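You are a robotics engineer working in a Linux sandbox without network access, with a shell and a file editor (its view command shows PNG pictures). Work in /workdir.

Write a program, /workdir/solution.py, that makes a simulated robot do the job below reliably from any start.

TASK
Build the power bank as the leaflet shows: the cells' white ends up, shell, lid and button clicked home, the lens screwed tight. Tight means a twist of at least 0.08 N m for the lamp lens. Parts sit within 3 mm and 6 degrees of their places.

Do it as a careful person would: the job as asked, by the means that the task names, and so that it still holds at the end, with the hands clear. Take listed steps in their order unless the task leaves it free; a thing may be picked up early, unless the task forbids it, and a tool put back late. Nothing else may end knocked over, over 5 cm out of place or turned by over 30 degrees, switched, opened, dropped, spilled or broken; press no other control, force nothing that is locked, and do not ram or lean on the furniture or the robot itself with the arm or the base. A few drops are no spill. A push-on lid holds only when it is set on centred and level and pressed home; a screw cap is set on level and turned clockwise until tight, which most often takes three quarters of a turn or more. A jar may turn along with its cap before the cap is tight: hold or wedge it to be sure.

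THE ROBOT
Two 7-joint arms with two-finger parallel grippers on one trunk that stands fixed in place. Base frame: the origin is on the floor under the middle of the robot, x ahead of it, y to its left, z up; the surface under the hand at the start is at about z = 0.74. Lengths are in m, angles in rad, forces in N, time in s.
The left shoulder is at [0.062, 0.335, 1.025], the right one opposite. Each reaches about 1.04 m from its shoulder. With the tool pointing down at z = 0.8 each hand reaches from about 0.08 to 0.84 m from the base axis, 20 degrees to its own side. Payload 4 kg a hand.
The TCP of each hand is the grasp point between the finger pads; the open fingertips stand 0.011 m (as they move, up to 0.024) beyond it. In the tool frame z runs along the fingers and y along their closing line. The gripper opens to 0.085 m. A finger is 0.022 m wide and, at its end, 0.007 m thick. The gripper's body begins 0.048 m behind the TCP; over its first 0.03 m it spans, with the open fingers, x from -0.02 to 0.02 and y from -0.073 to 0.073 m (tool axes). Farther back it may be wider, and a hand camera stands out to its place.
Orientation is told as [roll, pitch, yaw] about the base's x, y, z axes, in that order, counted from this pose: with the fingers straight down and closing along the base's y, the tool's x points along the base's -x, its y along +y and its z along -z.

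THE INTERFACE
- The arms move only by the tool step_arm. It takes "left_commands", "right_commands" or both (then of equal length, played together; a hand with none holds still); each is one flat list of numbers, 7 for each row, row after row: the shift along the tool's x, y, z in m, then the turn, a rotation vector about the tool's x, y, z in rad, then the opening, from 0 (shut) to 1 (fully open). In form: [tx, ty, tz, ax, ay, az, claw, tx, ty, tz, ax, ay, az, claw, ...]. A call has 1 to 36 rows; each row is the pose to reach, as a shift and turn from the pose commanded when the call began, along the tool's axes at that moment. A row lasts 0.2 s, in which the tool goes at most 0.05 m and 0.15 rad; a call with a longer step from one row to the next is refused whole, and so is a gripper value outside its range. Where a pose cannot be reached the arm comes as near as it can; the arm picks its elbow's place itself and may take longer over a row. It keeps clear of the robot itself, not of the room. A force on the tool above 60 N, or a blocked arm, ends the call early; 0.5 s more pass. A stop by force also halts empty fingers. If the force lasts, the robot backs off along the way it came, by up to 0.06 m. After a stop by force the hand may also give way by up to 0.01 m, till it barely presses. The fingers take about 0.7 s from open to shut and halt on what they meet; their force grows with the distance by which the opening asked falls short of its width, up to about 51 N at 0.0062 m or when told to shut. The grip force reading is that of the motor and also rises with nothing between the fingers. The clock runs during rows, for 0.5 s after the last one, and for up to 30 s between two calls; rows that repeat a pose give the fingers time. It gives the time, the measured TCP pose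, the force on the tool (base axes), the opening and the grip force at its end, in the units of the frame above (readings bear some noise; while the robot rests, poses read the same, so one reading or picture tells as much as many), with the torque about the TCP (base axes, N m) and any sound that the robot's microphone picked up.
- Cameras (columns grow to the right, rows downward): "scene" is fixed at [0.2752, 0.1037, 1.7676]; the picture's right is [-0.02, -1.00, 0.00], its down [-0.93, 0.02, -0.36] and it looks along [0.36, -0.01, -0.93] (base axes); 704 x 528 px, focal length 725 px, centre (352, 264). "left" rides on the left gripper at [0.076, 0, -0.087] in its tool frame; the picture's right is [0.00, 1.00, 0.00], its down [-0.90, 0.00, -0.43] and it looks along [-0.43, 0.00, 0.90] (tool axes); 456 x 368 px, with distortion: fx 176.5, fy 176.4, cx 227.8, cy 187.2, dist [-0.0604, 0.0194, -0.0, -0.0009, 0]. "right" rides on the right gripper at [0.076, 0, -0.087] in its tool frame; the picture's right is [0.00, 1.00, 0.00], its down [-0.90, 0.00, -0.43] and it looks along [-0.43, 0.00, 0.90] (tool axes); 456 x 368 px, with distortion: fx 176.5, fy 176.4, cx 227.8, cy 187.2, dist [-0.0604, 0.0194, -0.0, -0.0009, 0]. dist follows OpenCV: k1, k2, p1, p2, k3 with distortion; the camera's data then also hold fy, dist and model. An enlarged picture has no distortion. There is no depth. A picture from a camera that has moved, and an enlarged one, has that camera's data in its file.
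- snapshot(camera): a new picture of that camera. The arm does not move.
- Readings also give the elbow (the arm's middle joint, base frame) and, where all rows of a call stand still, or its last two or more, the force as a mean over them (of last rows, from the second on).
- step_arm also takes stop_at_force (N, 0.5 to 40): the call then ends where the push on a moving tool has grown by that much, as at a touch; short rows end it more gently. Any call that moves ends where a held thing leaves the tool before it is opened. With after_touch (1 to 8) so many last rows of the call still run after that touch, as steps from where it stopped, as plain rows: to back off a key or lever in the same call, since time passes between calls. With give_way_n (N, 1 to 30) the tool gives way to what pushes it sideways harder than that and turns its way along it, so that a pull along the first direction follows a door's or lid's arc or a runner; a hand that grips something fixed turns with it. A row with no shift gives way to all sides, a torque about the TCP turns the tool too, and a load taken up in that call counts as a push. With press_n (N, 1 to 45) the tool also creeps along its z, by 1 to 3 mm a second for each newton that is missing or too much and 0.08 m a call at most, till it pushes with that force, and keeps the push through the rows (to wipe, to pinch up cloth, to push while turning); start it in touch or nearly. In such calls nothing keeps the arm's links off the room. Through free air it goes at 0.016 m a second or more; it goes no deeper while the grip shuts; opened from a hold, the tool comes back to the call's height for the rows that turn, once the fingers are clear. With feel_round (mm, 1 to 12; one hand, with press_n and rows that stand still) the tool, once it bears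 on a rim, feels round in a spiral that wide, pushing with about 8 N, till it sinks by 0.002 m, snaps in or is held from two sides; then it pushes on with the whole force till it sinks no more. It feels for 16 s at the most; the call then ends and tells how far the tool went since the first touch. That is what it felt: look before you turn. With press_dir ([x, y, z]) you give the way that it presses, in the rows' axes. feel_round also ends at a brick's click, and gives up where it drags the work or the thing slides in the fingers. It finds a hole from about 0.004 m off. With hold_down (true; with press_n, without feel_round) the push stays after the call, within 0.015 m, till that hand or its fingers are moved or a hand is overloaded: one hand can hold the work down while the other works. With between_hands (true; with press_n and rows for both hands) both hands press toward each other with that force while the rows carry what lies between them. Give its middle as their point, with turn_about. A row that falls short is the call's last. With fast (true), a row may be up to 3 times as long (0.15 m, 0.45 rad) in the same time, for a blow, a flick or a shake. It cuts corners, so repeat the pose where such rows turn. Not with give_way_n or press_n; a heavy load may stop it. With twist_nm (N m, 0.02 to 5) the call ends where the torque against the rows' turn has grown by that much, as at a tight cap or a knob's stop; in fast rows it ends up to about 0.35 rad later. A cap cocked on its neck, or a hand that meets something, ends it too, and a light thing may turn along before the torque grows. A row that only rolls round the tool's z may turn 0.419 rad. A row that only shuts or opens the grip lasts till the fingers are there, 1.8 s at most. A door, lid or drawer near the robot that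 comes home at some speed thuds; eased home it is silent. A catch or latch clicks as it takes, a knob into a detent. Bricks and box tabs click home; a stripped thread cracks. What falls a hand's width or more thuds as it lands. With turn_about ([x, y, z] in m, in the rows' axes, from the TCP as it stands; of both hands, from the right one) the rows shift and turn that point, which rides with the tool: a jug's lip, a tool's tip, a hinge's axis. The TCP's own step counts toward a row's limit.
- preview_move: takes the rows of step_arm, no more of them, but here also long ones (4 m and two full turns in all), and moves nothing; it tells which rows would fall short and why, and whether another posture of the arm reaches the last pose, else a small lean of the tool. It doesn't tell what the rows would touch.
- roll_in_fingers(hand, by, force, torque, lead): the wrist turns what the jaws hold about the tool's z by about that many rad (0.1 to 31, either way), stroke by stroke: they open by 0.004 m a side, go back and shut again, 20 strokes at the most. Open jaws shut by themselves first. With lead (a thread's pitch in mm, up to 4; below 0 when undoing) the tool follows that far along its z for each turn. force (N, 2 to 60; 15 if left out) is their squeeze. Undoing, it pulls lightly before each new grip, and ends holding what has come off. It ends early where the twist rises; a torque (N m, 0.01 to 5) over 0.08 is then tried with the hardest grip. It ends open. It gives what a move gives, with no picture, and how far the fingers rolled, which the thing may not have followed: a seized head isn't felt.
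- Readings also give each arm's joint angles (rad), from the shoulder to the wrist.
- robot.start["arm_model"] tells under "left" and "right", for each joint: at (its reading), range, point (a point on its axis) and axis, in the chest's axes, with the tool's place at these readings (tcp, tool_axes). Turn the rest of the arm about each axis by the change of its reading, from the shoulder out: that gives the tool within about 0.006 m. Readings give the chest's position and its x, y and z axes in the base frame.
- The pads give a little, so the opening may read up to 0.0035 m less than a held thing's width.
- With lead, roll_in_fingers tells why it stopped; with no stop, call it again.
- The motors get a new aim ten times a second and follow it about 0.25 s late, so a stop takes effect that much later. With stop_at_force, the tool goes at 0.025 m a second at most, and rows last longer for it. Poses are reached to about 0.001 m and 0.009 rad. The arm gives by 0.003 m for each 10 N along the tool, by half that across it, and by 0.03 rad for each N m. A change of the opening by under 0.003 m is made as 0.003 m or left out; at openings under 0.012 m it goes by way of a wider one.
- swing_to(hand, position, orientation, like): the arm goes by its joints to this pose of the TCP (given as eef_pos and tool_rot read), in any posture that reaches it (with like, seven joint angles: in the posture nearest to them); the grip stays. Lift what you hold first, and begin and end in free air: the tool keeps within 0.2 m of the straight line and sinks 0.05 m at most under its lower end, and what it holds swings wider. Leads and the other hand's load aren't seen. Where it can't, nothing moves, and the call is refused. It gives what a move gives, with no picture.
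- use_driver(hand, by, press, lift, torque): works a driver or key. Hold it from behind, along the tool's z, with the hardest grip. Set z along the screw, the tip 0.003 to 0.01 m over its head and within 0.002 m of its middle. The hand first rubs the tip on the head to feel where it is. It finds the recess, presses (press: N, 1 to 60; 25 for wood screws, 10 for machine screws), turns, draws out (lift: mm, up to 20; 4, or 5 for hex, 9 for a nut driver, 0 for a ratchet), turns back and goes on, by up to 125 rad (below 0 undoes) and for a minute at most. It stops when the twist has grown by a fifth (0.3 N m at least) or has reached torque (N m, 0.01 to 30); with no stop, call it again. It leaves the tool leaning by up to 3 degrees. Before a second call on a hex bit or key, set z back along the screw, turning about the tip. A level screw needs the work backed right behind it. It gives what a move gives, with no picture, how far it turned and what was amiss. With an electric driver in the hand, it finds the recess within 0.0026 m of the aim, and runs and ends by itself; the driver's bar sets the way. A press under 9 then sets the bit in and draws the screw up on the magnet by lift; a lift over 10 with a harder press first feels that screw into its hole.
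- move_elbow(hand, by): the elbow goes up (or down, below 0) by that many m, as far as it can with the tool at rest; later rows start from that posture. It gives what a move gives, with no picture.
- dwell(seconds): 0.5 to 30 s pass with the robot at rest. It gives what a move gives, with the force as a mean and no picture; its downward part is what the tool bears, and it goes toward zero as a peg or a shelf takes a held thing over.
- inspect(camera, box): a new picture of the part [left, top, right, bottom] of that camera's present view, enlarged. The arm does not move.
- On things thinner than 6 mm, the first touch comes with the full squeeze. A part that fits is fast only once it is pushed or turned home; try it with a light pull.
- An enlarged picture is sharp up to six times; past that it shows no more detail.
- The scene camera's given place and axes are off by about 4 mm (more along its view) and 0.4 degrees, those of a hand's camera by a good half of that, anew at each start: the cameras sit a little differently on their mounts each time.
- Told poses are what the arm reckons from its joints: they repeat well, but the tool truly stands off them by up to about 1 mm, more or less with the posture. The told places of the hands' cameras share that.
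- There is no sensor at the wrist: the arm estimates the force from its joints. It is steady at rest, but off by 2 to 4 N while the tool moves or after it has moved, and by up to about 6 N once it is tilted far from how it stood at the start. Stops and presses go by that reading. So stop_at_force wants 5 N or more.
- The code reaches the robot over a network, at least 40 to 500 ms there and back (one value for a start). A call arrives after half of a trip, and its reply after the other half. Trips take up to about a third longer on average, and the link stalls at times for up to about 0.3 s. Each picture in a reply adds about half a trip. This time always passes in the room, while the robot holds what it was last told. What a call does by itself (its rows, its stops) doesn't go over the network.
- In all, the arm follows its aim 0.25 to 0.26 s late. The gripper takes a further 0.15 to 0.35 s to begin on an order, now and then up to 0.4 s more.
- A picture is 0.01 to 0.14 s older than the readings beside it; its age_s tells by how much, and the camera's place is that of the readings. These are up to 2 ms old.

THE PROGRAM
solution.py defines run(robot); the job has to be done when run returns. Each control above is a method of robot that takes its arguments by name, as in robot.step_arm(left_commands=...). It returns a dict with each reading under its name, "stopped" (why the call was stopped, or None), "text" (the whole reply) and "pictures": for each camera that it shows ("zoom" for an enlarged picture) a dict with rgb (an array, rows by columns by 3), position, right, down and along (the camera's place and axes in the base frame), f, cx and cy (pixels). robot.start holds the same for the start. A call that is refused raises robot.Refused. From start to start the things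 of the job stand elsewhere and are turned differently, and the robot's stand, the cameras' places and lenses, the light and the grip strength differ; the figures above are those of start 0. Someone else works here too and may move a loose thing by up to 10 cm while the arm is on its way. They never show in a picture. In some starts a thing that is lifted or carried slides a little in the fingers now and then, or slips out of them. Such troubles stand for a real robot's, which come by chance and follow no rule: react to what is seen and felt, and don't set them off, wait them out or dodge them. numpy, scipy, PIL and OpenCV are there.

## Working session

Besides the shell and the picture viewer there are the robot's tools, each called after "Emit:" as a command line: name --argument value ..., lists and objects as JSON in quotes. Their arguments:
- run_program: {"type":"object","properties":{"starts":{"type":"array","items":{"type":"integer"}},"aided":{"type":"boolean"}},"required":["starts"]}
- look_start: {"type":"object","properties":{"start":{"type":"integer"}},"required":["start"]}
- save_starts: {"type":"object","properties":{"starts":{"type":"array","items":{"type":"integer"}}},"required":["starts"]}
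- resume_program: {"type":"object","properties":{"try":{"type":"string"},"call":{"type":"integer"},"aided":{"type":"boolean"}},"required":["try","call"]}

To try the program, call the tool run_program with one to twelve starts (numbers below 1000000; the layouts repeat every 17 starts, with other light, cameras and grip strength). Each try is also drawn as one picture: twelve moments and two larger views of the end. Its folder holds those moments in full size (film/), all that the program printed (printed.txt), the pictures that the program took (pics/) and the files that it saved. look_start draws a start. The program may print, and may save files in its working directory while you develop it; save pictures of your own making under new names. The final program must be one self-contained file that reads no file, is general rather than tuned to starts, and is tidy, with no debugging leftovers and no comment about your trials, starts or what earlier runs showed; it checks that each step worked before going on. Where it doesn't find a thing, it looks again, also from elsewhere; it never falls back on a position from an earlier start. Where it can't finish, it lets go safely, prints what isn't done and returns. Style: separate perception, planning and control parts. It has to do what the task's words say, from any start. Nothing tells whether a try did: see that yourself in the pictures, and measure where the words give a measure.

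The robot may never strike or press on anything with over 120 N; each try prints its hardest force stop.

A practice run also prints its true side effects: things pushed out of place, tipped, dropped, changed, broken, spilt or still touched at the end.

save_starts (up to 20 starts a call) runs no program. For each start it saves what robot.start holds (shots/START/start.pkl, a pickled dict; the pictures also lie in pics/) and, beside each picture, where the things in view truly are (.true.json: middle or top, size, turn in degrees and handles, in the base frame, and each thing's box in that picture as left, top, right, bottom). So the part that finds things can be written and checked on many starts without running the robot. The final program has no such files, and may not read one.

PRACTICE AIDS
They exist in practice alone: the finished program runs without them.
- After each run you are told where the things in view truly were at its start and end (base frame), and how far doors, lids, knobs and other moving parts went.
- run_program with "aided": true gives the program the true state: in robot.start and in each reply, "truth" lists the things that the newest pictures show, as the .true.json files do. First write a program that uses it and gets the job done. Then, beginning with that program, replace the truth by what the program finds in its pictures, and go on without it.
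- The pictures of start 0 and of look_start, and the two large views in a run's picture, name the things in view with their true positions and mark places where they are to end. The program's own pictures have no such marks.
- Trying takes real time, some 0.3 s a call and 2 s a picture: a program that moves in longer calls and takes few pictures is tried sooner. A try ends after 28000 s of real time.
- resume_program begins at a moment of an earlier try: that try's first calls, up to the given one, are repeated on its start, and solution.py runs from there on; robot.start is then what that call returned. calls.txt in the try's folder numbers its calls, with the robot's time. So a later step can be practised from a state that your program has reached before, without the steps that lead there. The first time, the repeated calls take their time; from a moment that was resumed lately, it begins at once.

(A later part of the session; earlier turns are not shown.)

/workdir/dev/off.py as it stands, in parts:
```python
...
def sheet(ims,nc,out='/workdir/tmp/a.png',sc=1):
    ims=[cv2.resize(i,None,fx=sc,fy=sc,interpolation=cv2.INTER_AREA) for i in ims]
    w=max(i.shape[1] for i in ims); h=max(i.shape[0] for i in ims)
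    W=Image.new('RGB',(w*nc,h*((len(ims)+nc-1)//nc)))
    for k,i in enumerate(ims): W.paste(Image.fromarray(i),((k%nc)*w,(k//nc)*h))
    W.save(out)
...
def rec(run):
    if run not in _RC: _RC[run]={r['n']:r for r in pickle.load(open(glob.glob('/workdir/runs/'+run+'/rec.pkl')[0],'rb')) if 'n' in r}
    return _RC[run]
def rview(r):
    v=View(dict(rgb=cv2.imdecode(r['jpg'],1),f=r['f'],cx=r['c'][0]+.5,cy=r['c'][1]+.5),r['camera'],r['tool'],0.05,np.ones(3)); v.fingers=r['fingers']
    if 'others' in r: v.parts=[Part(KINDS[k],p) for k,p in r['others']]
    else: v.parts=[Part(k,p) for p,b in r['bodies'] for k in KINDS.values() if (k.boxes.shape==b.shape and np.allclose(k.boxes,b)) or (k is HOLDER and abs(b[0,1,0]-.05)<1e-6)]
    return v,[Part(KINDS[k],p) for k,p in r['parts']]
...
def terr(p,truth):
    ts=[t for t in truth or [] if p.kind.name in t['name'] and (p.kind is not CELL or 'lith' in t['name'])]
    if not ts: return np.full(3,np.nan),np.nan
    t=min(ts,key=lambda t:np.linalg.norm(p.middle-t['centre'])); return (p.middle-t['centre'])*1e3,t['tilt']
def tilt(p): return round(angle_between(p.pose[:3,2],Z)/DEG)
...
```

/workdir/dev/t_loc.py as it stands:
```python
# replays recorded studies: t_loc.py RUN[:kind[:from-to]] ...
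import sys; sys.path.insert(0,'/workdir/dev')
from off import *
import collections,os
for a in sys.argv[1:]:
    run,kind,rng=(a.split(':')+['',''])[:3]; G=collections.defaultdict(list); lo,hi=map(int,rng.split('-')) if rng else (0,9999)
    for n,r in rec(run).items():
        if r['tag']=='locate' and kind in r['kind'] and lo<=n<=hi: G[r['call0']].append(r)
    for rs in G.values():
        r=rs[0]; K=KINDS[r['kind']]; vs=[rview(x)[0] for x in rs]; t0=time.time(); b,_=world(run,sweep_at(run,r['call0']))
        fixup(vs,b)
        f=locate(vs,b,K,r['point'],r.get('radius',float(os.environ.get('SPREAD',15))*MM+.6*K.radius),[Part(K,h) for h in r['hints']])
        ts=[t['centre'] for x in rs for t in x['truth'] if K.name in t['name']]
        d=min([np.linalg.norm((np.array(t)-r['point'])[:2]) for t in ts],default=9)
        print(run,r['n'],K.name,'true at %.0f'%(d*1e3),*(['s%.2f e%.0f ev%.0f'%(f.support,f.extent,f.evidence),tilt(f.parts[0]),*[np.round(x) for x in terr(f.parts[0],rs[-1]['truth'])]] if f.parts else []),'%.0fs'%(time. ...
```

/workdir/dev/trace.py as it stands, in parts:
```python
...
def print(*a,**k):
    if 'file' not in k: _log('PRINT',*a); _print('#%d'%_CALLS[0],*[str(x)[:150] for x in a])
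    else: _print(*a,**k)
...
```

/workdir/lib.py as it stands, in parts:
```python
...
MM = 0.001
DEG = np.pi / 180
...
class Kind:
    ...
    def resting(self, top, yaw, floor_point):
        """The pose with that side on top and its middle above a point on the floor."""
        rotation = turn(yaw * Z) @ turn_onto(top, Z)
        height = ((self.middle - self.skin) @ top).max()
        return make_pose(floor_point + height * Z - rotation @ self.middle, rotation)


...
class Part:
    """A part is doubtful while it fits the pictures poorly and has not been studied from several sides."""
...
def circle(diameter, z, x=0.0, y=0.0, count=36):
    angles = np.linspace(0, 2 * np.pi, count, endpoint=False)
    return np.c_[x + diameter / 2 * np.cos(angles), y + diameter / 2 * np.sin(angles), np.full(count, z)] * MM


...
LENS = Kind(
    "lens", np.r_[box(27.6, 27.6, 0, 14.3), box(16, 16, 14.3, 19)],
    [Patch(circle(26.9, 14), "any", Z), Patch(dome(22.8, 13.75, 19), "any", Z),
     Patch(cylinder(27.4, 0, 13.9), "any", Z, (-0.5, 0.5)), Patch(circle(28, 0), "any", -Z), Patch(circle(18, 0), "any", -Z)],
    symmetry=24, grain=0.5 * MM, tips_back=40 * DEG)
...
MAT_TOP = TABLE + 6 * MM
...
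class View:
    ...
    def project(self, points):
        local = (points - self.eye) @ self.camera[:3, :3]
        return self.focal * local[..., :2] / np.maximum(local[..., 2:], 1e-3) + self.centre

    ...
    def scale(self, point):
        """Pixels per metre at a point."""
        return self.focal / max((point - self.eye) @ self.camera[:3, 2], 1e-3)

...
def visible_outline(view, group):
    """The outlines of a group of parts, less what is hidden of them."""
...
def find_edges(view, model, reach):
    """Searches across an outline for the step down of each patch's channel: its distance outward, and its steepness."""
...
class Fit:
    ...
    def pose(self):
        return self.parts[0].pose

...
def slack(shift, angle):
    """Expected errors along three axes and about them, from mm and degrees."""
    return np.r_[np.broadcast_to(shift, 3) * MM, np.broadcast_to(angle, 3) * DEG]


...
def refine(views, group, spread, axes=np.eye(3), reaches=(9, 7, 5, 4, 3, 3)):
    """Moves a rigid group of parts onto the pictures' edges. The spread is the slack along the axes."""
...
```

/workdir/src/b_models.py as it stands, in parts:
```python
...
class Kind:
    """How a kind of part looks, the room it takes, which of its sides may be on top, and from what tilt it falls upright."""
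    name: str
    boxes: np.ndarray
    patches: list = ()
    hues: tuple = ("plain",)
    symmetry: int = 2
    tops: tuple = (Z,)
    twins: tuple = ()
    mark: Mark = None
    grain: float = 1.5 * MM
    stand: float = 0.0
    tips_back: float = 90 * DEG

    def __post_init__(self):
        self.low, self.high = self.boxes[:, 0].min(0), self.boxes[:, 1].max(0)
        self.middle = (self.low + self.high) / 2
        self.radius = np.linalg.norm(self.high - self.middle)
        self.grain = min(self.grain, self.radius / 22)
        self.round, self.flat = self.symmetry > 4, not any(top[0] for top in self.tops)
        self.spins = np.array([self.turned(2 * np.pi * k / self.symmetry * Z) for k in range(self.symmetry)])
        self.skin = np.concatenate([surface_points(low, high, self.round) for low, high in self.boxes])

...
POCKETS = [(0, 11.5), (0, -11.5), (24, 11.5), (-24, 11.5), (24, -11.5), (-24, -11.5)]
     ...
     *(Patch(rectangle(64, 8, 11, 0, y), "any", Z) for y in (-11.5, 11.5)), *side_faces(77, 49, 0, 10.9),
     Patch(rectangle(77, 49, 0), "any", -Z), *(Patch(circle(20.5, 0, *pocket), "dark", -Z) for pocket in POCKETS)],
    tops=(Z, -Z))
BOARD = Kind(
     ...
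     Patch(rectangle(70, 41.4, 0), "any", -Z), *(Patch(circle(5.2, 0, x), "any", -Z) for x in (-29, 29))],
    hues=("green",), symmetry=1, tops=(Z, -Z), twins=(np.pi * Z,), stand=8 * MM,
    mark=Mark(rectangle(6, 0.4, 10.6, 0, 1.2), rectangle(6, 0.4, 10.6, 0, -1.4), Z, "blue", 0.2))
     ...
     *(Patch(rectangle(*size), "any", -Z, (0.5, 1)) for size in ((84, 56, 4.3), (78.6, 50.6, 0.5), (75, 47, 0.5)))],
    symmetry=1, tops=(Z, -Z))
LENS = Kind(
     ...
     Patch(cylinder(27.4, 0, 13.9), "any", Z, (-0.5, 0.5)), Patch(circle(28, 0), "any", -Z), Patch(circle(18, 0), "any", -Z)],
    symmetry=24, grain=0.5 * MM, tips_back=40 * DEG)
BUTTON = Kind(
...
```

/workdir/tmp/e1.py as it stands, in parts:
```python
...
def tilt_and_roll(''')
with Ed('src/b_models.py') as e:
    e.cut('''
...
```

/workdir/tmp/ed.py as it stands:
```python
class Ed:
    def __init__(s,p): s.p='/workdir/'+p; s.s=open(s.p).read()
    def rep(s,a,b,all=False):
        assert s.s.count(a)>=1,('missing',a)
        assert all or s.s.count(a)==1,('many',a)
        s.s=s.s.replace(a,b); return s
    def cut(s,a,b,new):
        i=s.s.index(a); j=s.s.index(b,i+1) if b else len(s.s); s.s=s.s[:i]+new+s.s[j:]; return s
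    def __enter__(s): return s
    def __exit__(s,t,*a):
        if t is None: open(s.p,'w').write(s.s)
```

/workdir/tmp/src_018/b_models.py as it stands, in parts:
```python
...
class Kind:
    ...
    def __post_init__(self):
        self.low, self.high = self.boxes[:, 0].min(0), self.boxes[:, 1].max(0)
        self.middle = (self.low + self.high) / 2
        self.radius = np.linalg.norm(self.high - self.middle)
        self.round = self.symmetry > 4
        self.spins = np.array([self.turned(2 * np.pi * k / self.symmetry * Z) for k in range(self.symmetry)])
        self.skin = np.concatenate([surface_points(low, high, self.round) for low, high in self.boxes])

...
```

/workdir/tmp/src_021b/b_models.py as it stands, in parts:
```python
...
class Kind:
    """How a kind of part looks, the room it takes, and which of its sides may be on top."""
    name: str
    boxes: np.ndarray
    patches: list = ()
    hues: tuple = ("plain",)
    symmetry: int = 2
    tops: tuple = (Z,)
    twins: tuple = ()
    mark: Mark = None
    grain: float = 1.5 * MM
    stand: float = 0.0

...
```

```bash
cd /workdir && cat src/d_kinematics.py src/e_planner.py src/f_arm.py
```

```text
# ======================================================================================== planning

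class Kinematics:
    """One arm's joint angles for tool poses, with the elbow straight above the line from shoulder to wrist."""

    LOWEST = np.array([-2.0, 0.15, -0.1, 0.42, -1.9, 0.3, -2.72])
    HIGHEST = np.array([2.0, 2.0, 0.1, 2.35, 1.9, 1.9, 2.72])

    def __init__(self, model, chest):
        points, axes = np.array(model["point"]), np.array(model["axis"])
        tool = Rotation.from_matrix(np.array(model["tool_axes"]).T).as_matrix()
        for k in reversed(range(7)):
            back = turn(-model["at"][k] * unit(axes[k]))
            tool, axes[k:] = back @ tool, axes[k:] @ back.T
        self.upright_tool = tool
        self.signs = np.sign(axes[:, 1] + axes[:, 2])
        self.shoulder = apply(chest, points[1])
        self.upper, self.fore, self.hand = np.linalg.norm(np.diff([*points[1::2], model["tcp"]], axis=0), axis=1)

    def solve(self, poses):
        """For an array of poses: joint angles, whether they are well inside their ranges, and the wrist's places."""
        poses = np.reshape(poses, (-1, 4, 4))
        wrists = poses[:, :3, 3] - self.hand * poses[:, :3, 2]
        reach = wrists - self.shoulder
        span = np.linalg.norm(reach, axis=1)
        bend = np.arccos(np.clip((span ** 2 - self.upper ** 2 - self.fore ** 2) / (2 * self.upper * self.fore), -1, 1))
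        lean = np.arccos(reach[:, 2] / span) - np.arctan2(self.fore * np.sin(bend), self.upper + self.fore * np.cos(bend))
        heading = np.arctan2(reach[:, 1], reach[:, 0])
        forearm = Rotation.from_euler("ZY", np.c_[heading, lean + bend]).as_matrix()
        wrist = forearm.transpose(0, 2, 1) @ poses[:, :3, :3] @ self.upright_tool.T
        joints = self.signs * np.c_[heading, lean, 0 * lean, bend, np.arctan2(wrist[:, 1, 2], wrist[:, 0, 2]),
                                    np.arccos(np.clip(wrist[:, 2, 2], -1, 1)), np.arctan2(wrist[:, 2, 1], -wrist[:, 2, 0])]
        inside = ((joints > self.LOWEST) & (joints < self.HIGHEST)).all(1)
        return joints, inside, wrists

    def strain(self, poses):
        """A cost for each pose that grows toward the ends of the joints' ranges, and is infinite beyond them."""
        joints, inside, _ = self.solve(poses)
        room = np.minimum(joints - self.LOWEST, self.HIGHEST - joints)[:, [1, 3, 4, 5, 6]]
        return np.where(inside, 0.02 * np.abs(joints[:, 6]) + (np.maximum(0.3 - room, 0) ** 2).sum(1) * 5, np.inf)

    def swung_elbows(self, poses):
        """The elbow's places once it has swung into the plane of shoulder, wrist and tool, as the arm tends to let it."""
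        reach = poses[:, :3, 3] - self.hand * poses[:, :3, 2] - self.shoulder
        span = np.linalg.norm(reach, axis=1, keepdims=True)
        along = np.minimum((self.upper ** 2 - self.fore ** 2 + span ** 2) / (2 * span), self.upper)
        outward = np.cross(reach, np.cross(reach, poses[:, :3, 2]))
        outward /= np.linalg.norm(outward, axis=1, keepdims=True) + 1e-12
        return self.shoulder + along * reach / span + np.sqrt(self.upper ** 2 - along ** 2) * outward

    def drawn_in(self, pose):
        """The pose, moved level toward the shoulder if it is out of reach."""
        reach = pose[:3, 3] - self.hand * pose[:3, 2] - self.shoulder
        most = np.sqrt(max((self.upper + self.fore - 0.014) ** 2 - reach[2] ** 2, 0))
        return shifted(pose, -unit(reach * [1, 1, 0]) * max(np.linalg.norm(reach[:2]) - most, 0))
def cloud(boxes, spacing):
    return np.float32(np.concatenate([surface_points(low, high, spacing=spacing) for low, high in boxes]))


PALM_CLOUD = np.r_[cloud(PALM_BOXES[:4], 20 * MM), cloud(PALM_BOXES[4:], 30 * MM)]


def finger_cloud(opening):
    boxes = finger_boxes(opening)
    return np.r_[cloud(boxes[:6], 9 * MM), cloud(boxes[6:], 16 * MM)]


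class Terrain:
    """The height of what stands on the bench, on a millimetre grid."""

    CORNER, SHAPE = np.array([-0.1, -0.9]), (1300, 1800)

    def __init__(self, bench, parts):
        self.heights, self._widened = np.full(self.SHAPE, 2.0, np.float32), {}
        self._draw(apply(bench.mat, box_corners([*WORK_AREA[0], 0], [*WORK_AREA[1], 0])), TABLE)
        self._draw(apply(bench.mat, box_corners(MAT.low - 2 * MM, MAT.high + 2 * MM)), MAT_TOP)
        pose, ((low, high),) = bench.leaflet
        for up in np.arange(0, high[2], 5 * MM):
            strip = apply(pose, box_corners([low[0], 0, up], [high[0], 0, high[2] + 0.2]))
            self._draw(strip, strip[:, 2].min() + 5 * MM)
        lumps = [apply(part.pose, surface_points(low, high, part.kind.round, 1.0)) for part in parts for low, high in part.kind.boxes]
        for lump in sorted(lumps, key=lambda points: points[:, 2].max()):
            self._draw(lump, lump[:, 2].max())

    def _draw(self, points, height):
        cells = np.round((points[:, :2] - self.CORNER) / MM).astype(np.int32)
        cv2.fillConvexPoly(self.heights, cv2.convexHull(np.ascontiguousarray(cells[:, ::-1])), float(height))

    def under(self, points, margin):
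        """The greatest height within a margin round each point."""
        size = 2 * round(margin / MM) + 1
        if size not in self._widened:
            shape = cv2.MORPH_ELLIPSE if size < 16 else cv2.MORPH_RECT
            self._widened[size] = cv2.dilate(self.heights, cv2.getStructuringElement(shape, (size, size)))
        rows, columns = (((points[..., k] - np.float32(self.CORNER[k])) * 1000 + 0.5).astype(np.int32).clip(0, self.SHAPE[k] - 1)
                         for k in (0, 1))
        return self._widened[size][rows, columns]

    def clearance(self, poses, points, margin):
        """For each pose, how far the points that ride on it stay above the terrain."""
        poses = np.float32(poses)
        world = np.float32(points) @ poses[:, :3, :3].transpose(0, 2, 1) + poses[:, None, :3, 3]
        return (world[..., 2] - self.under(world, margin)).min(1)


@dataclass
class Leg:
    """One carry, which ends by "seating", "standing" or "tipping" the part.

    Spin turns the part into the look-alike pose that the grip is meant for; goal is where that pose is taken.
    """
    part: Part
    side: str
    grip: Grip
    spin: np.ndarray
    goal: np.ndarray
    ending: str
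    cost: float

    @property
    def tool(self):
        return self.part.pose @ self.spin @ self.grip.tool


class Planner:
    """Chooses arms, grips, places to set things down and to look from, and the ways there."""

    SIDES, YAWS = ("left", "right"), np.arange(0, 360, 22.5) * DEG
    HOVER, HAND_ROOM, ELBOW_ROOM, MOST_TILT, REGRIP_COST = 55 * MM, 0.15, 0.14, 63 * DEG, 2.0

    def __init__(self, bench, kinematics):
        self.bench, self.kinematics = bench, kinematics
        right = np.array([0.46, -0.42, 1.03])
        self.parks = {"left": tool_down([0.45, 0.48, 1.03], 90 * DEG),
                      "right": tool_down(right + max(0.2 - bench.from_wall(right), 0) * Y, -90 * DEG)}

    def strain(self, side, poses):
        """The cost of poses for an arm: infinite out of reach, and near the trunk, the wall or the parked hand."""
        poses = np.reshape(poses, (-1, 4, 4))
        other = self.parks["right" if side == "left" else "left"][:2, 3]
        hand = poses[:, :2, 3] - np.array([0, 0.5, 1])[:, None, None] * self.kinematics[side].hand * poses[:, :2, 2]
        free = ((np.linalg.norm(hand - other, axis=-1) > 0.21) & (hand[..., 0] > 0.24)).all(0)
        free &= self.bench.from_wall(self.kinematics[side].swung_elbows(poses)) > self.ELBOW_ROOM
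        return np.where(free, self.kinematics[side].strain(poses), np.inf)

    def crowding(self, terrain, tools, grip):
        """A cost for the hand coming to tool poses along its fingers: infinite where it would touch something."""
        fingers = np.r_[finger_cloud(grip.opening), cloud(finger_boxes(grip.width)[:4], 20 * MM)]
        costs = np.zeros(len(tools))
        for back in np.linspace(0, self.HOVER, 3):
            open_ = np.flatnonzero(np.isfinite(costs) & ((back == 0) | (tools[:, 2, 2] > -0.999)))
            poses = tools[open_] @ make_pose(-back * Z)
            for points, least, roomy in ((fingers, 2 * MM, 7 * MM), (PALM_CLOUD, 7 * MM, 20 * MM)):
                spare = 0.6 * MM if points is fingers else 4 * MM
                costs[open_] += np.where(terrain.clearance(poses, points, least) < spare, np.inf, 0)
                costs[open_] += 0.4 * (back == 0) * (terrain.clearance(poses, points, roomy) < spare)
        return costs

    def hold_costs(self, kind, poses, terrain, askew, lift=0.06, allowed=None, choice=None):
        """What it costs to hold a part at poses, by pose, arm, grip and spin. Askew is how far the jaws may be off level."""
        choice = choice or GRIPS[kind]
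        costs = np.full((len(poses), 2, len(choice), kind.symmetry), np.inf)
        spun = np.reshape(poses, (-1, 1, 4, 4)) @ kind.spins
        for index, grip in enumerate(choice):
            tools = spun @ grip.tool
            usable = (tools[..., 2, 2] < -np.cos(self.MOST_TILT)) & (np.abs(tools[..., 2, 1]) < np.sin(askew))
            which, spin = np.nonzero(usable if allowed is None else usable & allowed(grip, tools))
            if len(which) == 0:
                continue
            tools = tools[which, spin]
            stops = np.array([tools, tools @ make_pose(-self.HOVER * Z), make_pose(lift * Z) @ tools])
            strain = np.array([self.strain(side, stops).reshape(3, -1).max(0) for side in self.SIDES])
            reached = np.isfinite(strain).any(0)
            strain[:, reached] += self.crowding(terrain, tools[reached], grip)
            costs[which, :, index, spin] = (strain + grip.cost + 1 + tools[:, 2, 2] + np.abs(tools[:, 2, 1])).T
        return costs

    def seat_costs(self, seat, goal):
        def allowed(grip, tools):
            local = inverse(goal) @ tools
            fits = grip.final & (np.linalg.norm(local[..., :2, 3] - np.array(seat.aside) * MM, axis=-1) < MM)
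            return fits if seat.across is None else fits & (np.abs(local[..., :3, 1] @ seat.across) > 0.999)
        terrain = Terrain(self.bench, [part for part in self.bench.loose if part.kind is not seat.kind])
        return self.hold_costs(seat.kind, [goal], terrain, 5 * DEG, self.bench.top_of_build() - goal[2, 3] + 0.02, allowed)[0]

    def free_spots(self, terrain, radius):
        """Points on the mat, or on the table before it, that are flat and have room round them."""
        spots = apply(self.bench.mat, grid(np.arange(-270, 271, 60), (-215, -100, -50, 0, 50), [0]) * MM)
        spots[:, 2] = self.bench.floor(spots)
        return spots[(terrain.under(spots, radius + 0.02) <= MAT_TOP + MM) & (np.abs(self.bench.within_mat(spots)) > radius)]

    def set_downs(self, part, terrain):
        """Poses in which a part can be left to rest, and a cost for each."""
        kind = part.kind
        spots = self.free_spots(terrain, np.linalg.norm((kind.high - kind.low)[:2]) / 2)
        rests = [kind.resting(top, yaw, np.zeros(3)) for top in kind.tops[:2] if top[2] >= 0 for yaw in self.YAWS
                 if top is not Z or yaw < 2 * np.pi / kind.symmetry - DEG]
        poses = np.array([shifted(rest, spot) for spot in spots for rest in rests]).reshape(-1, 4, 4)
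        free = terrain.clearance(poses, cloud([(kind.low, kind.high)], 15 * MM), 6 * MM) > -MM
        costs = 0.5 * np.linalg.norm(poses[:, :3, 3] - part.middle, axis=1) + 0.5 * (self.bench.within_mat(poses[:, :3, 3]) < 0)
        return poses[free], costs[free]

    def next_leg(self, parts, seat):
        """The best next carry toward filling a seat with one of the parts, if there is any."""
        goal = seat.on(self.bench.built_in(seat.base).pose)
        for legs in self.options(parts, seat, goal):
            if any(legs):
                return min(filter(None, legs), key=lambda leg: leg.cost + np.linalg.norm(leg.part.middle - goal[:3, 3]))
        return None

    def options(self, parts, seat, goal):
        """Lists of carries, from the most to the least wanted."""
        bench, crowded = self.bench, np.array([goal[:3, 3]] + [part.middle for part in parts])
        others = [part for part in bench.loose if part.kind is not seat.kind and not part.doubtful]
        yield [self.staging_leg(other, away_from=crowded[:1]) for other in others if self.hemmed_in_later(other)]
        yield [self.direct_leg(part, seat, goal) for part in parts if part.told_apart]
        yield [self.staging_leg(part, seat, goal) for part in parts]
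        yield [self.rescue_leg(part) for part in parts if np.isinf(self.take_costs(part, bench.built + bench.fixtures)).all()]
        gaps = {other: np.linalg.norm(crowded - other.middle, axis=1).min() for other in bench.loose if not other.doubtful}
        for other in sorted(set(gaps) - set(parts), key=gaps.get):
            if gaps[other] < self.HAND_ROOM:
                yield [self.staging_leg(other, away_from=crowded)]
        yield [self.rescue_leg(part) for part in parts]

    def is_clear(self, leg, pose):
        """Whether the hand can still get at a carry's part in this pose, with what is now known of the bench."""
        terrain = Terrain(self.bench, self.bench.things(leg.part))
        return np.isfinite(self.crowding(terrain, (pose @ leg.grip.tool)[None], leg.grip)[0])

    def hemmed_in_later(self, part):
        """Whether a part lies so close to the build that the hand will not get at it once that has grown."""
        finished = Part(FINISHED, self.bench.built[0].pose)
        return np.linalg.norm(part.middle - finished.middle) < self.HAND_ROOM and np.isinf(self.take_costs(part, [finished])).all()

    def take_costs(self, part, things, askew=25 * DEG, choice=None):
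        return self.hold_costs(part.kind, [part.pose], Terrain(self.bench, things), askew, choice=choice)[0]

    def direct_leg(self, part, seat, goal):
        """The best way to carry a part straight to its seat, if there is one."""
        start = self.take_costs(part, self.bench.things(part))
        return self._best_leg(part, start, self.seat_costs(seat, goal)[None], [goal], "seating")

    def staging_leg(self, part, seat=None, goal=None, away_from=None):
        """The first of several carries that bring a part to its seat, or else one that takes it away from some points."""
        start = self.take_costs(part, self.bench.things(part))
        terrain = Terrain(self.bench, [*self.bench.things(part), Part(FINISHED, self.bench.built[0].pose)])
        poses, onward = self.set_downs(part, terrain)
        if np.isinf(start).all() or len(poses) == 0:
            return None
        holds = self.hold_costs(part.kind, poses, terrain, 2 * DEG)
        if seat is None:
            gaps = np.linalg.norm(poses[:, None, :2, 3] - away_from[:, :2], axis=-1).min(1)
            onward += np.where(gaps > self.HAND_ROOM + 0.02, 0, np.inf)
        else:
            each, to_go = holds.min(-1), self.seat_costs(seat, goal).min(-1)
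            for _ in range(3):
                from_spot = onward + self.REGRIP_COST + (each + to_go).min((1, 2))
                to_go = np.minimum(to_go, (each + from_spot[:, None, None]).min(0))
            onward = from_spot
        return self._best_leg(part, start, holds + onward[:, None, None, None], poses, "standing")

    def rescue_leg(self, part):
        """A carry by any grip that brings a part into the open. A flat part is turned as far toward upright as the hand can."""
        kind, choice = part.kind, odd_grips(part.kind)
        start = self.take_costs(part, self.bench.things(part), 50 * DEG, choice)
        terrain = Terrain(self.bench, [*self.bench.things(part), Part(FINISHED, self.bench.built[0].pose)])
        spots = self.free_spots(terrain, kind.radius)
        cramped = sum(terrain.under(spots, room) > MAT_TOP + 0.03 for room in (0.08, 0.11, 0.14)) + (spots[:, 2] < MAT_TOP)
        options = []
        for arm, index in np.argwhere(np.isfinite(start.min(-1))):
            spin, grip = kind.spins[start[arm, index].argmin()], choice[index]
            turns = [self.righted(kind, grip, most * DEG) for most in (58, 47, 36)] if kind.flat else [(part.pose @ spin)[:3, :3]]
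            options += [(start[arm, index].min() + 4 * kind.flat * angle_between(rotation[:, 2], Z), arm, grip, spin, rotation)
                        for rotation in turns]
        for cost, arm, grip, spin, rotation in sorted(options, key=lambda option: option[0])[:60]:
            held = self.grounded(kind, grip, rotation)
            poses = np.reshape([make_pose(spot, turn(yaw * Z)) @ held for spot in spots for yaw in self.YAWS], (-1, 4, 4))
            ends = self.hold_costs(kind, poses, terrain, 60 * DEG, choice=[grip])[:, arm, 0, 0]
            ends += np.linalg.norm(poses[:, :3, 3] - part.middle, axis=1) + np.repeat(cramped, len(self.YAWS))
            if np.isfinite(ends).any():
                return Leg(part, self.SIDES[arm], grip, spin, poses[ends.argmin()], "tipping", cost)
        return None

    @staticmethod
    def righted(kind, grip, most_tilt):
        """The most upright attitude of a part in a hand that tilts no more than that; on edge if it would not fall upright."""
        back = -grip.tool[:3, 2]
        way = turn_vector(turn_onto(back, Z))
        tilt = max(np.linalg.norm(way) - most_tilt, 0)
        tilt = 90 * DEG if kind.tips_back < tilt < 90 * DEG else tilt
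        return turn_onto(turn(way * (1 - tilt / (np.linalg.norm(way) + 1e-9))) @ back, Z)

    @staticmethod
    def grounded(kind, grip, rotation):
        """The pose over the origin in which a held part of this attitude, or else the hand, comes to the floor."""
        held = make_pose(rotation=rotation)
        fingers = apply(held @ grip.tool, np.r_[finger_cloud(grip.width), finger_cloud(grip.opening)])
        lowest = min(apply(held, kind.skin)[:, 2].min(), fingers[:, 2].min() - 1.5 * MM)
        return shifted(held, -apply(held, kind.middle) * [1, 1, 0] - lowest * Z)

    def _best_leg(self, part, start, ends, poses, ending):
        totals = start.min(-1) + ends.min(-1)
        which, arm, grip = np.unravel_index(totals.argmin(), totals.shape)
        if np.isinf(totals.min()):
            return None
        spin, end_spin = part.kind.spins[[start[arm, grip].argmin(), ends[which, arm, grip].argmin()]]
        return Leg(part, self.SIDES[arm], GRIPS[part.kind][grip], spin, poses[which] @ end_spin, ending, totals.min())

    def viewpoint(self, point, height, bearing, slant, active):
        """An arm, if need be not the active one, and an upright tool pose that see a point as nearly as may be from a bearing."""
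        yaws = np.arange(0, 2 * np.pi, 15 * DEG)
        eyes = [point + height * (Z - np.tan(slant) * turn(yaw * Z) @ X) for yaw in yaws]
        tools = np.array([tool_down(eye, yaw) @ make_pose(-CAMERA_MOUNT[:3, 3]) for eye, yaw in zip(eyes, yaws)])
        hand = np.r_[PALM_CLOUD, finger_cloud(FULL_OPENING)]
        clear = Terrain(self.bench, self.bench.things()).clearance(tools, hand, 15 * MM) > 20 * MM
        costs = np.array([self.strain(side, tools) + 0.3 * (side != active) for side in self.SIDES])
        costs += np.where(clear, np.abs(wrap(yaws + np.pi - bearing)), np.inf)
        arm, best = np.unravel_index(costs.argmin(), costs.shape)
        return (self.SIDES[arm], tools[best]) if np.isfinite(costs.min()) else None

    def look_past_load(self, side, over, opening, load):
        """A pose beside one over the build, from which the camera sees the build past the part in the fingers."""
        poses = np.array([over @ make_pose([-aside, 0, -0.025]) for aside in (0.065, 0.045, 0.025)])
        poses[:, 2, 3] = np.maximum(poses[:, 2, 3], self.safe_height(poses, opening, load))
        return poses[np.isfinite(self.strain(side, poses)).argmax()]

    def safe_height(self, poses, opening, load):
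        """The height at which hand and load clear the bench in all these poses, wherever a loose part may be put."""
        terrain = Terrain(self.bench, self.bench.things())
        tallest = max([MAT_TOP, *(part.skin[:, 2].max() for part in self.bench.loose)])
        terrain.heights = np.where(terrain.heights > 1.5, tallest, np.maximum(terrain.heights, tallest)).astype(np.float32)
        points = np.concatenate([PALM_CLOUD, finger_cloud(opening), *([load.skin] if load else [])])
        return 20 * MM + (poses[:, 2, 3] - terrain.clearance(poses, points, 20 * MM)).max()

    def route(self, side, start, joints, goal, opening, load):
        """Up, across and down to a goal, above all that may be in the way: the two upper poses, and the roll between them."""
        kinematics = self.kinematics[side]
        wanted = (kinematics.solve(kinematics.drawn_in(goal))[0][0, 6] - joints[6]) * kinematics.signs[6]
        roll = wanted + wrap(tilt_and_roll(start, goal)[1] - wanted)
        height = self.safe_height(np.array(between(start, goal, np.linspace(0, 1, 40), roll)), opening, load)
        return [shifted(pose, max(height - pose[2, 3], 0) * Z) for pose in (start, goal)], roll
# ======================================================================================== control

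class Arm:
    """One arm with its gripper and camera."""

    ROW_TIME, ROW_SHIFT, ROW_TURN, CALL_TURN, TOUCH = 0.2, 0.045, 0.14, 2.6, 9.0

    def __init__(self, robot, side):
        self.robot, self.side = robot, side
        chest = make_pose(robot.start["chest position"], np.transpose(robot.start["chest axes"]))
        self.kinematics = Kinematics(robot.start["arm_model"][side], chest)
        self.lens = robot.start["pictures"][side]
        self.mount, self.gains, self.reading_error = CAMERA_MOUNT, np.ones(3), np.zeros(3)
        self.opening, self.snaps = FULL_OPENING, 0
        self._note(robot.start)

    def _note(self, reply):
        rotation = Rotation.from_euler("xyz", reply[self.side + "_tool_rot"]).as_matrix() @ TOOL_DOWN
        self.pose = make_pose(reply[self.side + "_eef_pos"] + self.reading_error, rotation)
        self.joints, self.elbow = np.array(reply[self.side + "_joint angles"]), np.array(reply[self.side + "_elbow"])
        self.width = reply[self.side + "_width"]
        self.snaps += "snap" in reply.get("text", "").partition("heard:")[2]
        return reply

    def _call(self, control, **arguments):
        try:
            return getattr(self.robot, control)(**arguments)
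        except self.robot.Refused as refusal:
            raise Trouble(f"{control} was refused: {refusal}") from None

    def play(self, poses, **guards):
        """Runs the tool through the poses, one a row; returns why it stopped early, if it did."""
        poses, stopped = list(poses), None
        while poses and not stopped:
            step = difference(self.pose, poses[0])
            if np.linalg.norm(step[:3]) > 0.0499 or np.linalg.norm(step[3:]) > 0.1499:
                return "the arm fell short of its path"
            rows = []
            while poses and len(rows) < 36 and np.linalg.norm(difference(self.pose, poses[0])[3:]) < self.CALL_TURN:
                rows += [[*difference(self.pose, poses.pop(0)), self.opening / FULL_OPENING]]
            reply = self._call("step_arm", **{self.side + "_commands": np.ravel(rows).tolist()}, **guards)
            stopped = self._note(reply)["stopped"]
        return stopped

    def line(self, start, goal, pace=1.0, roll=None):
        """Poses, a row apart and easing in and out, on the straight way to a goal."""
        tilt, short_roll = tilt_and_roll(start, goal)
        roll = short_roll if roll is None else roll
        rows = max(distance(start, goal) / self.ROW_SHIFT, np.hypot(np.linalg.norm(tilt), roll) / self.ROW_TURN)
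        speeds = np.r_[0.5, np.ones(int(rows / pace)), 0.5]
        return between(start, goal, np.cumsum(speeds) / speeds.sum(), roll)

    def move(self, goal, pace=1.0, **guards):
        return self.play([*self.line(self.pose, goal, pace), goal, goal], **guards)

    def set_opening(self, opening):
        self.opening = float(np.clip(opening, 0, FULL_OPENING))
        return self.play([self.pose] * 2)

    def feel_to(self, goal, near, speed=0.012):
        """Moves slowly to a goal or until the tool touches something; tells whether it came that near to the goal.

        The force reading is rough, so a touch farther off counts only once it is felt twice at the same place.
        """
        for _ in range(4):
            start = self.pose
            stopped = self.move(goal, speed * self.ROW_TIME / self.ROW_SHIFT, stop_at_force=self.TOUCH) or ""
            if distance(self.pose, goal) < near or distance(self.pose, start) < MM or "force" not in stopped:
                break
        return distance(self.pose, goal) < near

    def press_until_click(self):
        """Presses along the fingers, harder and harder; tells whether something clicked."""
        snaps = self.snaps
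        for force in (15, 25, 32, 39, 45):
            if self.snaps == snaps:
                self.play([self.pose] * 8, press_n=force)
        return self.snaps > snaps

    def screw(self, angle, torque, pitch):
        """Turns what is between the fingers by up to an angle; returns how far, and why it stopped sooner if it did."""
        turned, way, stopped = 0.0, float(np.sign(angle)), None
        while turned < abs(angle) - 0.1 and not stopped:
            reply = self._note(self._call("roll_in_fingers", hand=self.side, by=angle - way * turned, force=15,
                                          torque=torque, lead=way * pitch / MM))
            turned, stopped = turned + max(abs(reply["fingers rolled"]), 0.1), reply["stopped"]
        return turned, stopped or ""

    def swing(self, goal):
        """Goes by the joints into the elbow-up posture at a goal."""
        angles = Rotation.from_matrix(goal[:3, :3] @ TOOL_DOWN).as_euler("xyz")
        self._note(self._call("swing_to", hand=self.side, position=goal[:3, 3].tolist(), orientation=angles.tolist(),
                              like=self.kinematics.solve(goal)[0][0].tolist()))

    def wound_up(self):
        """Whether the joints have drifted far from the elbow-up posture."""
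        return np.abs(self.joints - self.kinematics.solve(self.pose)[0][0]).max() > 1.3

    def look(self, points):
        """An enlarged picture that takes in the points. Its camera's pose tells the tool's better than the readings do."""
        local = apply(inverse(self.pose @ self.mount), points)
        flat = local[:, :2] / np.maximum(local[:, 2:], 0.3 * np.linalg.norm(local, axis=1, keepdims=True))
        squared = (flat ** 2).sum(1, keepdims=True).clip(0, 3)
        k1, k2 = self.lens["dist"][:2]
        pixels = self.lens["f"] * flat * (1 + k1 * squared + k2 * squared ** 2) + [self.lens["cx"], self.lens["cy"]]
        full = np.array(self.lens["rgb"].shape[1::-1])
        pixels = pixels.clip(0, full)
        size = full * np.clip((np.ptp(pixels, axis=0) / full).max(), 1 / 6, 1)
        corner = np.clip((pixels.min(0) + pixels.max(0) - size) / 2, 0, full - size)
        window = np.r_[corner, corner + size].round().astype(int).tolist()
        picture = self._call("inspect", camera=self.side, box=window)["pictures"]["zoom"]
        axes = Rotation.from_matrix(np.transpose([picture["right"], picture["down"], picture["along"]])).as_matrix()
        tool = make_pose(picture["position"], axes) @ inverse(CAMERA_MOUNT)
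        self.reading_error = self.reading_error + tool[:3, 3] - self.pose[:3, 3]
        self.pose = tool
        return View(picture, tool @ self.mount, tool, self.width, self.gains)

    def look_at(self, point, radius):
        return self.look(point + radius * circle(2 / MM, 0, count=8) @ (self.pose @ self.mount)[:3, :3].T)

    def look_wide(self):
        return self.look(apply(self.pose @ self.mount, rectangle(6, 6, 1)))

    def calibrate(self):
        """Finds how the camera sits on the gripper."""
        for opening in (0.059, 0.045, 0.07):
            self.set_opening(opening)
            tip, side = fingertip(opening), opening / 2 + 0.016
            pads = box_corners([0.011, -side, tip - 0.045], [0.011, side, tip + 0.006])
            mount = calibrate(self.look(apply(self.pose, pads)), self.width)
            if mount is not None:
                self.mount = mount
                return
        raise Trouble(f"the {self.side} camera does not show its fingers")
```

```bash
cd /workdir && cp -r src tmp/src_025 && cd tmp && python3 - <<'E'
from ed import Ed
with Ed('src/b_models.py') as e:
    e.rep('''    """How a kind of part looks, the room it takes, which of its sides may be on top, and from what tilt it falls upright."""''',
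'''    """How a kind of part looks, the room it takes, and which of its sides may be on top.

    A flat one cannot be turned over in one carry; let go at a tilt of less than tips_back, it falls upright.
    """''')
    e.rep('''    stand: float = 0.0
    tips_back''','''    stand: float = 0.0
    flat: bool = False
    tips_back''')
    e.rep('''        self.round, self.flat = self.symmetry > 4, not any(top[0] for top in self.tops)''','''        self.round = self.symmetry > 4''')
    e.rep('''for pocket in POCKETS)],
    tops=(Z, -Z))''','''for pocket in POCKETS)],
    tops=(Z, -Z), flat=True)''')
    e.rep('''twins=(np.pi * Z,), stand=8 * MM,''','''twins=(np.pi * Z,), stand=8 * MM, flat=True,''')
    e.rep('''    symmetry=1, tops=(Z, -Z))''','''    symmetry=1, tops=(Z, -Z), flat=True)''')
    e.rep('''    symmetry=24, grain=0.5 * MM, tips_back''','''    symmetry=24, tops=(Z, -Z, X), grain=0.5 * MM, flat=True, tips_back''')
E
cd .. && python3 build.py && python3 dev/t_loc.py 025_start64:lens 025_start69:button:240-270; grep -n "def \|^[A-Z_]*=" dev/off.py
```

```text
2074 lines
025_start64 173 lens true at 1 s0.81 e90 ev37 174 [0. 0. 1.] 174 5s
025_start64 182 lens true at 0 s0.46 e96 ev6 8 [-1.  0.  1.] 95 5s
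025_start64 185 lens true at 43 s0.34 e93 ev-6 59 [-11.   2.  17.] 95 6s
025_start64 188 lens true at 50 s0.40 e87 ev-0 82 [-5.  7.  8.] 95 5s
025_start64 191 lens true at 2 s0.52 e74 ev9 37 [-2.  0.  6.] 95 12s
025_start64 194 lens true at 2 s0.50 e90 ev9 37 [-1.  0.  5.] 95 6s
025_start64 197 lens true at 536 s0.32 e104 ev-8 98 [126. 535.   4.] 95 5s
025_start64 222 lens true at 2 s0.48 e95 ev7 13 [-1.  0. -2.] 95 6s
025_start64 225 lens true at 1 s0.52 e74 ev9 37 [-1.  0.  6.] 95 12s
025_start64 228 lens true at 1 s0.49 e94 ev8 10 [-1. -1.  1.] 95 5s
025_start64 231 lens true at 535 s0.30 e91 ev-9 99 [126. 535.   4.] 95 4s
025_start64 256 lens true at 0 s0.45 e96 ev5 7 [-1.  0.  1.] 95 5s
025_start64 259 lens true at 1 s0.50 e78 ev7 11 [-1. -1.  1.] 95 11s
025_start64 262 lens true at 1 s0.46 e92 ev5 31 [-2. -1.  2.] 95 4s
025_start64 265 lens true at 535 s0.32 e104 ev-8 87 [126. 540.   6.] 95 5s
025_start64 288 lens true at 3 s0.51 e90 ev10 38 [-1.  1.  7.] 95 4s
025_start64 291 lens true at 1 s0.51 e75 ev8 37 [-2.  0.  6.] 95 10s
025_start64 294 lens true at 2 s0.49 e90 ev8 38 [-2.  0.  6.] 95 5s
025_start64 297 lens true at 535 s0.34 e104 ev-6 87 [125. 540.   6.] 95 6s
025_start64 321 lens true at 3 s0.46 e106 ev6 41 [-2.  1.  5.] 95 6s
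025_start64 324 lens true at 2 s0.51 e75 ev8 37 [-2.  1.  6.] 95 11s
025_start64 327 lens true at 2 s0.52 e77 ev10 86 [-3.  2.  2.] 95 5s
025_start64 330 lens true at 535 s0.31 e91 ev-8 99 [127. 535.   4.] 95 6s
025_start64 353 lens true at 3 s0.51 e78 ev8 86 [-3.  2.  2.] 95 6s
025_start64 356 lens true at 2 s0.54 e75 ev11 37 [-2.  1.  7.] 95 12s
025_start64 359 lens true at 2 s0.49 e90 ev8 38 [-1.  1.  7.] 95 5s
025_start64 362 lens true at 535 s0.32 e102 ev-9 73 [141. 522.  -4.] 95 6s
025_start69 249 button true at 9000 s0.00 e48 ev-19 96 [nan nan nan] nan 9s
025_start69 252 button true at 9000 s0.63 e51 ev12 92 [nan nan nan] nan 8s
025_start69 255 button true at 9000 s0.50 e18 ev2 90 [nan nan nan] nan 80s
025_start69 258 button true at 9000 s0.21 e33 ev-6 68 [nan nan nan] nan 190s
025_start69 261 button true at 9000 s0.66 e51 ev13 92 [nan nan nan] nan 13s
025_start69 264 button true at 9000 s0.00 e27 ev-11 84 [nan nan nan] nan 21s
7:RUNS=sorted(glob.glob('/workdir/runs/01[12]_*'),key=lambda r:int(r.split('start')[1]))
8:def load(r): return pickle.load(open(r+'/survey.pkl','rb'))
9:def mk(p,mount=CAMERA_MOUNT,gains=(1,1,1)): return View(p['pic'],p['pose']@mount,p['pose'],p['w'],gains)
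10:def draw(view,parts,scale=1):
16:def label(im,text):
18:def sheet(ims,nc,out='/workdir/tmp/a.png',sc=1):
25:KINDS={k.name:k for k in (HOLDER,CELL,COVER,BOARD,SHELL,LID,LENS,BUTTON,STAND)}
26:_RC={}
27:def rec(run):
30:def rview(r):
35:def show(items,nc=3,sc=1,out='/workdir/tmp/a.png'):
40:def terr(p,truth):
44:def tilt(p): return round(angle_between(p.pose[:3,2],Z)/DEG)
45:def world(run,n,nbuilt=None):
56:def sweep_at(run,call):
60:def fixup(vs,b):
```

```bash
cd /workdir && sed -n 8,70p dev/off.py; cat tmp/crop.py; python3 tmp/crop.py 26 330 3 025_start64:182,183,184,222,223,224
```

```text
def load(r): return pickle.load(open(r+'/survey.pkl','rb'))
def mk(p,mount=CAMERA_MOUNT,gains=(1,1,1)): return View(p['pic'],p['pose']@mount,p['pose'],p['w'],gains)
def draw(view,parts,scale=1):
    im=cv2.resize(view.rgb.astype(np.uint8),None,fx=scale,fy=scale,interpolation=cv2.INTER_CUBIC)
    if parts:
        m=visible_outline(view,parts)
        for p in view.project(m.points): cv2.circle(im,tuple(np.round(((p+.5)*scale-.5)*16).astype(int)),14,(255,0,255),-1,cv2.LINE_AA,4)
    return im
def label(im,text):
    im=np.ascontiguousarray(im); cv2.putText(im,text,(3,14),0,.5,(0,0,0),3); cv2.putText(im,text,(3,14),0,.5,(255,255,0),1); return im
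def sheet(ims,nc,out='/workdir/tmp/a.png',sc=1):
    ims=[cv2.resize(i,None,fx=sc,fy=sc,interpolation=cv2.INTER_AREA) for i in ims]
    w=max(i.shape[1] for i in ims); h=max(i.shape[0] for i in ims)
    W=Image.new('RGB',(w*nc,h*((len(ims)+nc-1)//nc)))
    for k,i in enumerate(ims): W.paste(Image.fromarray(i),((k%nc)*w,(k//nc)*h))
    W.save(out)
U6=np.r_[[MM]*3,[DEG]*3]
KINDS={k.name:k for k in (HOLDER,CELL,COVER,BOARD,SHELL,LID,LENS,BUTTON,STAND)}
_RC={}
def rec(run):
    if run not in _RC: _RC[run]={r['n']:r for r in pickle.load(open(glob.glob('/workdir/runs/'+run+'/rec.pkl')[0],'rb')) if 'n' in r}
    return _RC[run]
def rview(r):
    v=View(dict(rgb=cv2.imdecode(r['jpg'],1),f=r['f'],cx=r['c'][0]+.5,cy=r['c'][1]+.5),r['camera'],r['tool'],0.05,np.ones(3)); v.fingers=r['fingers']
    if 'others' in r: v.parts=[Part(KINDS[k],p) for k,p in r['others']]
    else: v.parts=[Part(k,p) for p,b in r['bodies'] for k in KINDS.values() if (k.boxes.shape==b.shape and np.allclose(k.boxes,b)) or (k is HOLDER and abs(b[0,1,0]-.05)<1e-6)]
    return v,[Part(KINDS[k],p) for k,p in r['parts']]
def show(items,nc=3,sc=1,out='/workdir/tmp/a.png'):
    ims=[]
    for run,n in items:
        r=rec(run)[n]; v,p=rview(r); ims.append(label(draw(v,[q for q in p if q.kind.patches],1),'%s %d %s'%(run,n,r['tag'])))
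    sheet(ims,nc,out,sc)
def terr(p,truth):
    ts=[t for t in truth or [] if p.kind.name in t['name'] and (p.kind is not CELL or 'lith' in t['name'])]
    if not ts: return np.full(3,np.nan),np.nan
    t=min(ts,key=lambda t:np.linalg.norm(p.middle-t['centre'])); return (p.middle-t['centre'])*1e3,t['tilt']
def tilt(p): return round(angle_between(p.pose[:3,2],Z)/DEG)
def world(run,n,nbuilt=None):
    """Bench and planner as they were at sweep record n."""
    r=rec(run)[n]; assert r['tag']=='sweep'; b=Bench(r['mat'])
    for k,p in r['parts']:
        part=Part(KINDS[k],p,True)
        if part.kind is STAND: b.fixtures.append(part)
        elif part.kind is HOLDER or b.built: b.built.append(part)
        else: b.loose.append(part)
    s=pickle.load(open('/workdir/shots/%d/start.pkl'%(int(run.split('start')[1])%17),'rb'))
    chest=make_pose(s["chest position"],np.transpose(s["chest axes"]))
    return b,Planner(b,{sd:Kinematics(s['arm_model'][sd],chest) for sd in Planner.SIDES})
def sweep_at(run,call):
    import re
    ls=[l.split() for l in open(glob.glob('/workdir/runs/'+run+'/trace.txt')[0]) if ' sweep <' in l]
    return int([l for l in ls if int(l[0])<=call][-1][-1].strip('<>'))
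def fixup(vs,b):
    """share the views' known parts, and tell the bench which are loose"""
    ps=vs[0].parts; hs=[p for p in ps if p.kind is HOLDER]
    for v in vs: v.parts=ps
    b.loose=[p for p in ps if p.kind not in (HOLDER,STAND) and not (hs and np.linalg.norm((p.middle-hs[0].middle)[:2])<.035)]
# crop.py radius_mm size ncols RUN:n,n ... : crops round the first part, each with and without the model
import sys; sys.path.insert(0,'/workdir/dev')
from off import *
R0,S,nc=map(int,sys.argv[1:4]); ims=[]
for a in sys.argv[4:]:
    run,ns=a.split(':')
    for n in ns.split(','):
        r=rec(run)[int(n)]; v,ps=rview(r); p=ps[0]; c=v.project(p.middle); k=S/2/(R0*MM*v.scale(p.middle))
        im=cv2.warpAffine(v.rgb.astype(np.uint8),np.array([[k,0,S/2-c[0]*k],[0,k,S/2-c[1]*k]]),(S,S),flags=cv2.INTER_CUBIC)
        for q in v.project(visible_outline(v,ps).points)[::2]: cv2.circle(im,tuple(np.round(((q-c)*k+S/2)*16).astype(int)),12,(255,0,255),-1,cv2.LINE_AA,4)
        ims.append(label(im,'%s %s'%(run,n)))
sheet(ims,nc)
```

View /workdir/tmp/a.png

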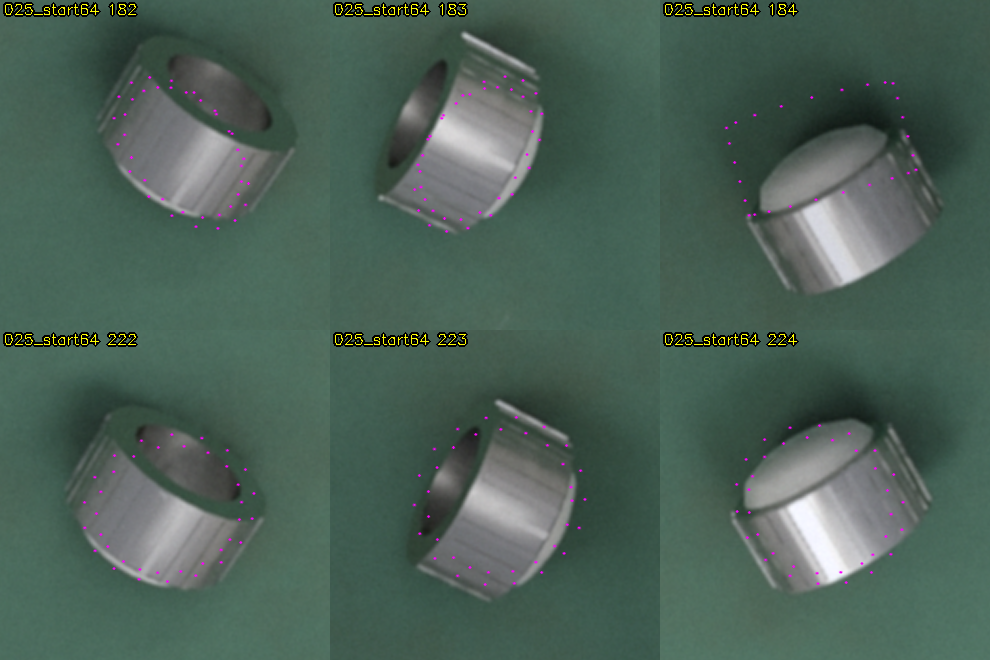

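```bash
cd /workdir && cat > tmp/ls.py <<'E'
import sys; sys.path.insert(0,'/workdir/dev')
from off import *
R=rec('025_start64'); ims=[]
for ns in ((182,183,184),(222,223,224)):
    vs=[rview(R[n])[0] for n in ns]
    t=[t for t in R[ns[-1]]['truth'] if 'lens' in t['name']][0]; print(t)
    fits=[]
    for yaw in np.arange(0,360,10)*DEG:
        p=Part(LENS,LENS.resting(X,yaw,np.r_[t['centre'][:2],MAT_TOP]))
        fits.append(refine(vs,[p],slack(3,6)))
    for f in sorted(fits,key=lambda f:-f.support)[:3]: print('%.2f %.0f'%(f.support,f.extent),tilt(f.parts[0]),terr(f.parts[0],[t])[0].round(1),f.pose[:3,2].round(2))
    f=max(fits,key=lambda f:f.support)
    for v in vs:
        p=f.parts[0]; c=v.project(p.middle); S=330; k=S/2/(22*MM*v.scale(p.middle))
        im=cv2.warpAffine(v.rgb.astype(np.uint8),np.array([[k,0,S/2-c[0]*k],[0,k,S/2-c[1]*k]]),(S,S),flags=cv2.INTER_CUBIC)
        m=visible_outline(v,[p]); o,s=find_edges(v,m,3)
        for q,ok in zip(v.project(m.points),s*np.exp(-(o/1.6)**4)): cv2.circle(im,tuple(np.round(((q-c)*k+S/2)*16).astype(int)),16,(255,0,255) if ok<.5 else (255,255,0),-1,cv2.LINE_AA,4)
        ims.append(im)
sheet(ims,3)
E
python3 tmp/ls.py
```

```text
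{'name': 'lamp lens', 'centre': [0.612, -0.132, 0.76], 'size': [0.028, 0.028, 0.019], 'yaw': -114.0, 'tilt': 95, 'foot_top_z': [0.742, 0.778]}
0.71 78 95 [-0.  -0.9  0.8] [ 0.7  -0.71 -0.09]
0.68 78 95 [ 0.1 -0.8  0.8] [ 0.7  -0.71 -0.09]
0.47 104 92 [-0.9  0.8 -1.9] [-0.7   0.72 -0.03]
{'name': 'lamp lens', 'centre': [0.612, -0.132, 0.76], 'size': [0.028, 0.028, 0.019], 'yaw': -114.0, 'tilt': 95, 'foot_top_z': [0.742, 0.778]}
0.68 78 95 [ 0.2 -0.8  1.2] [ 0.7  -0.71 -0.1 ]
0.68 78 95 [ 0.2 -0.9  1.2] [ 0.7  -0.71 -0.09]
0.47 105 90 [ 0.2 -1.5  0.9] [ 0.6  -0.8  -0.01]
```

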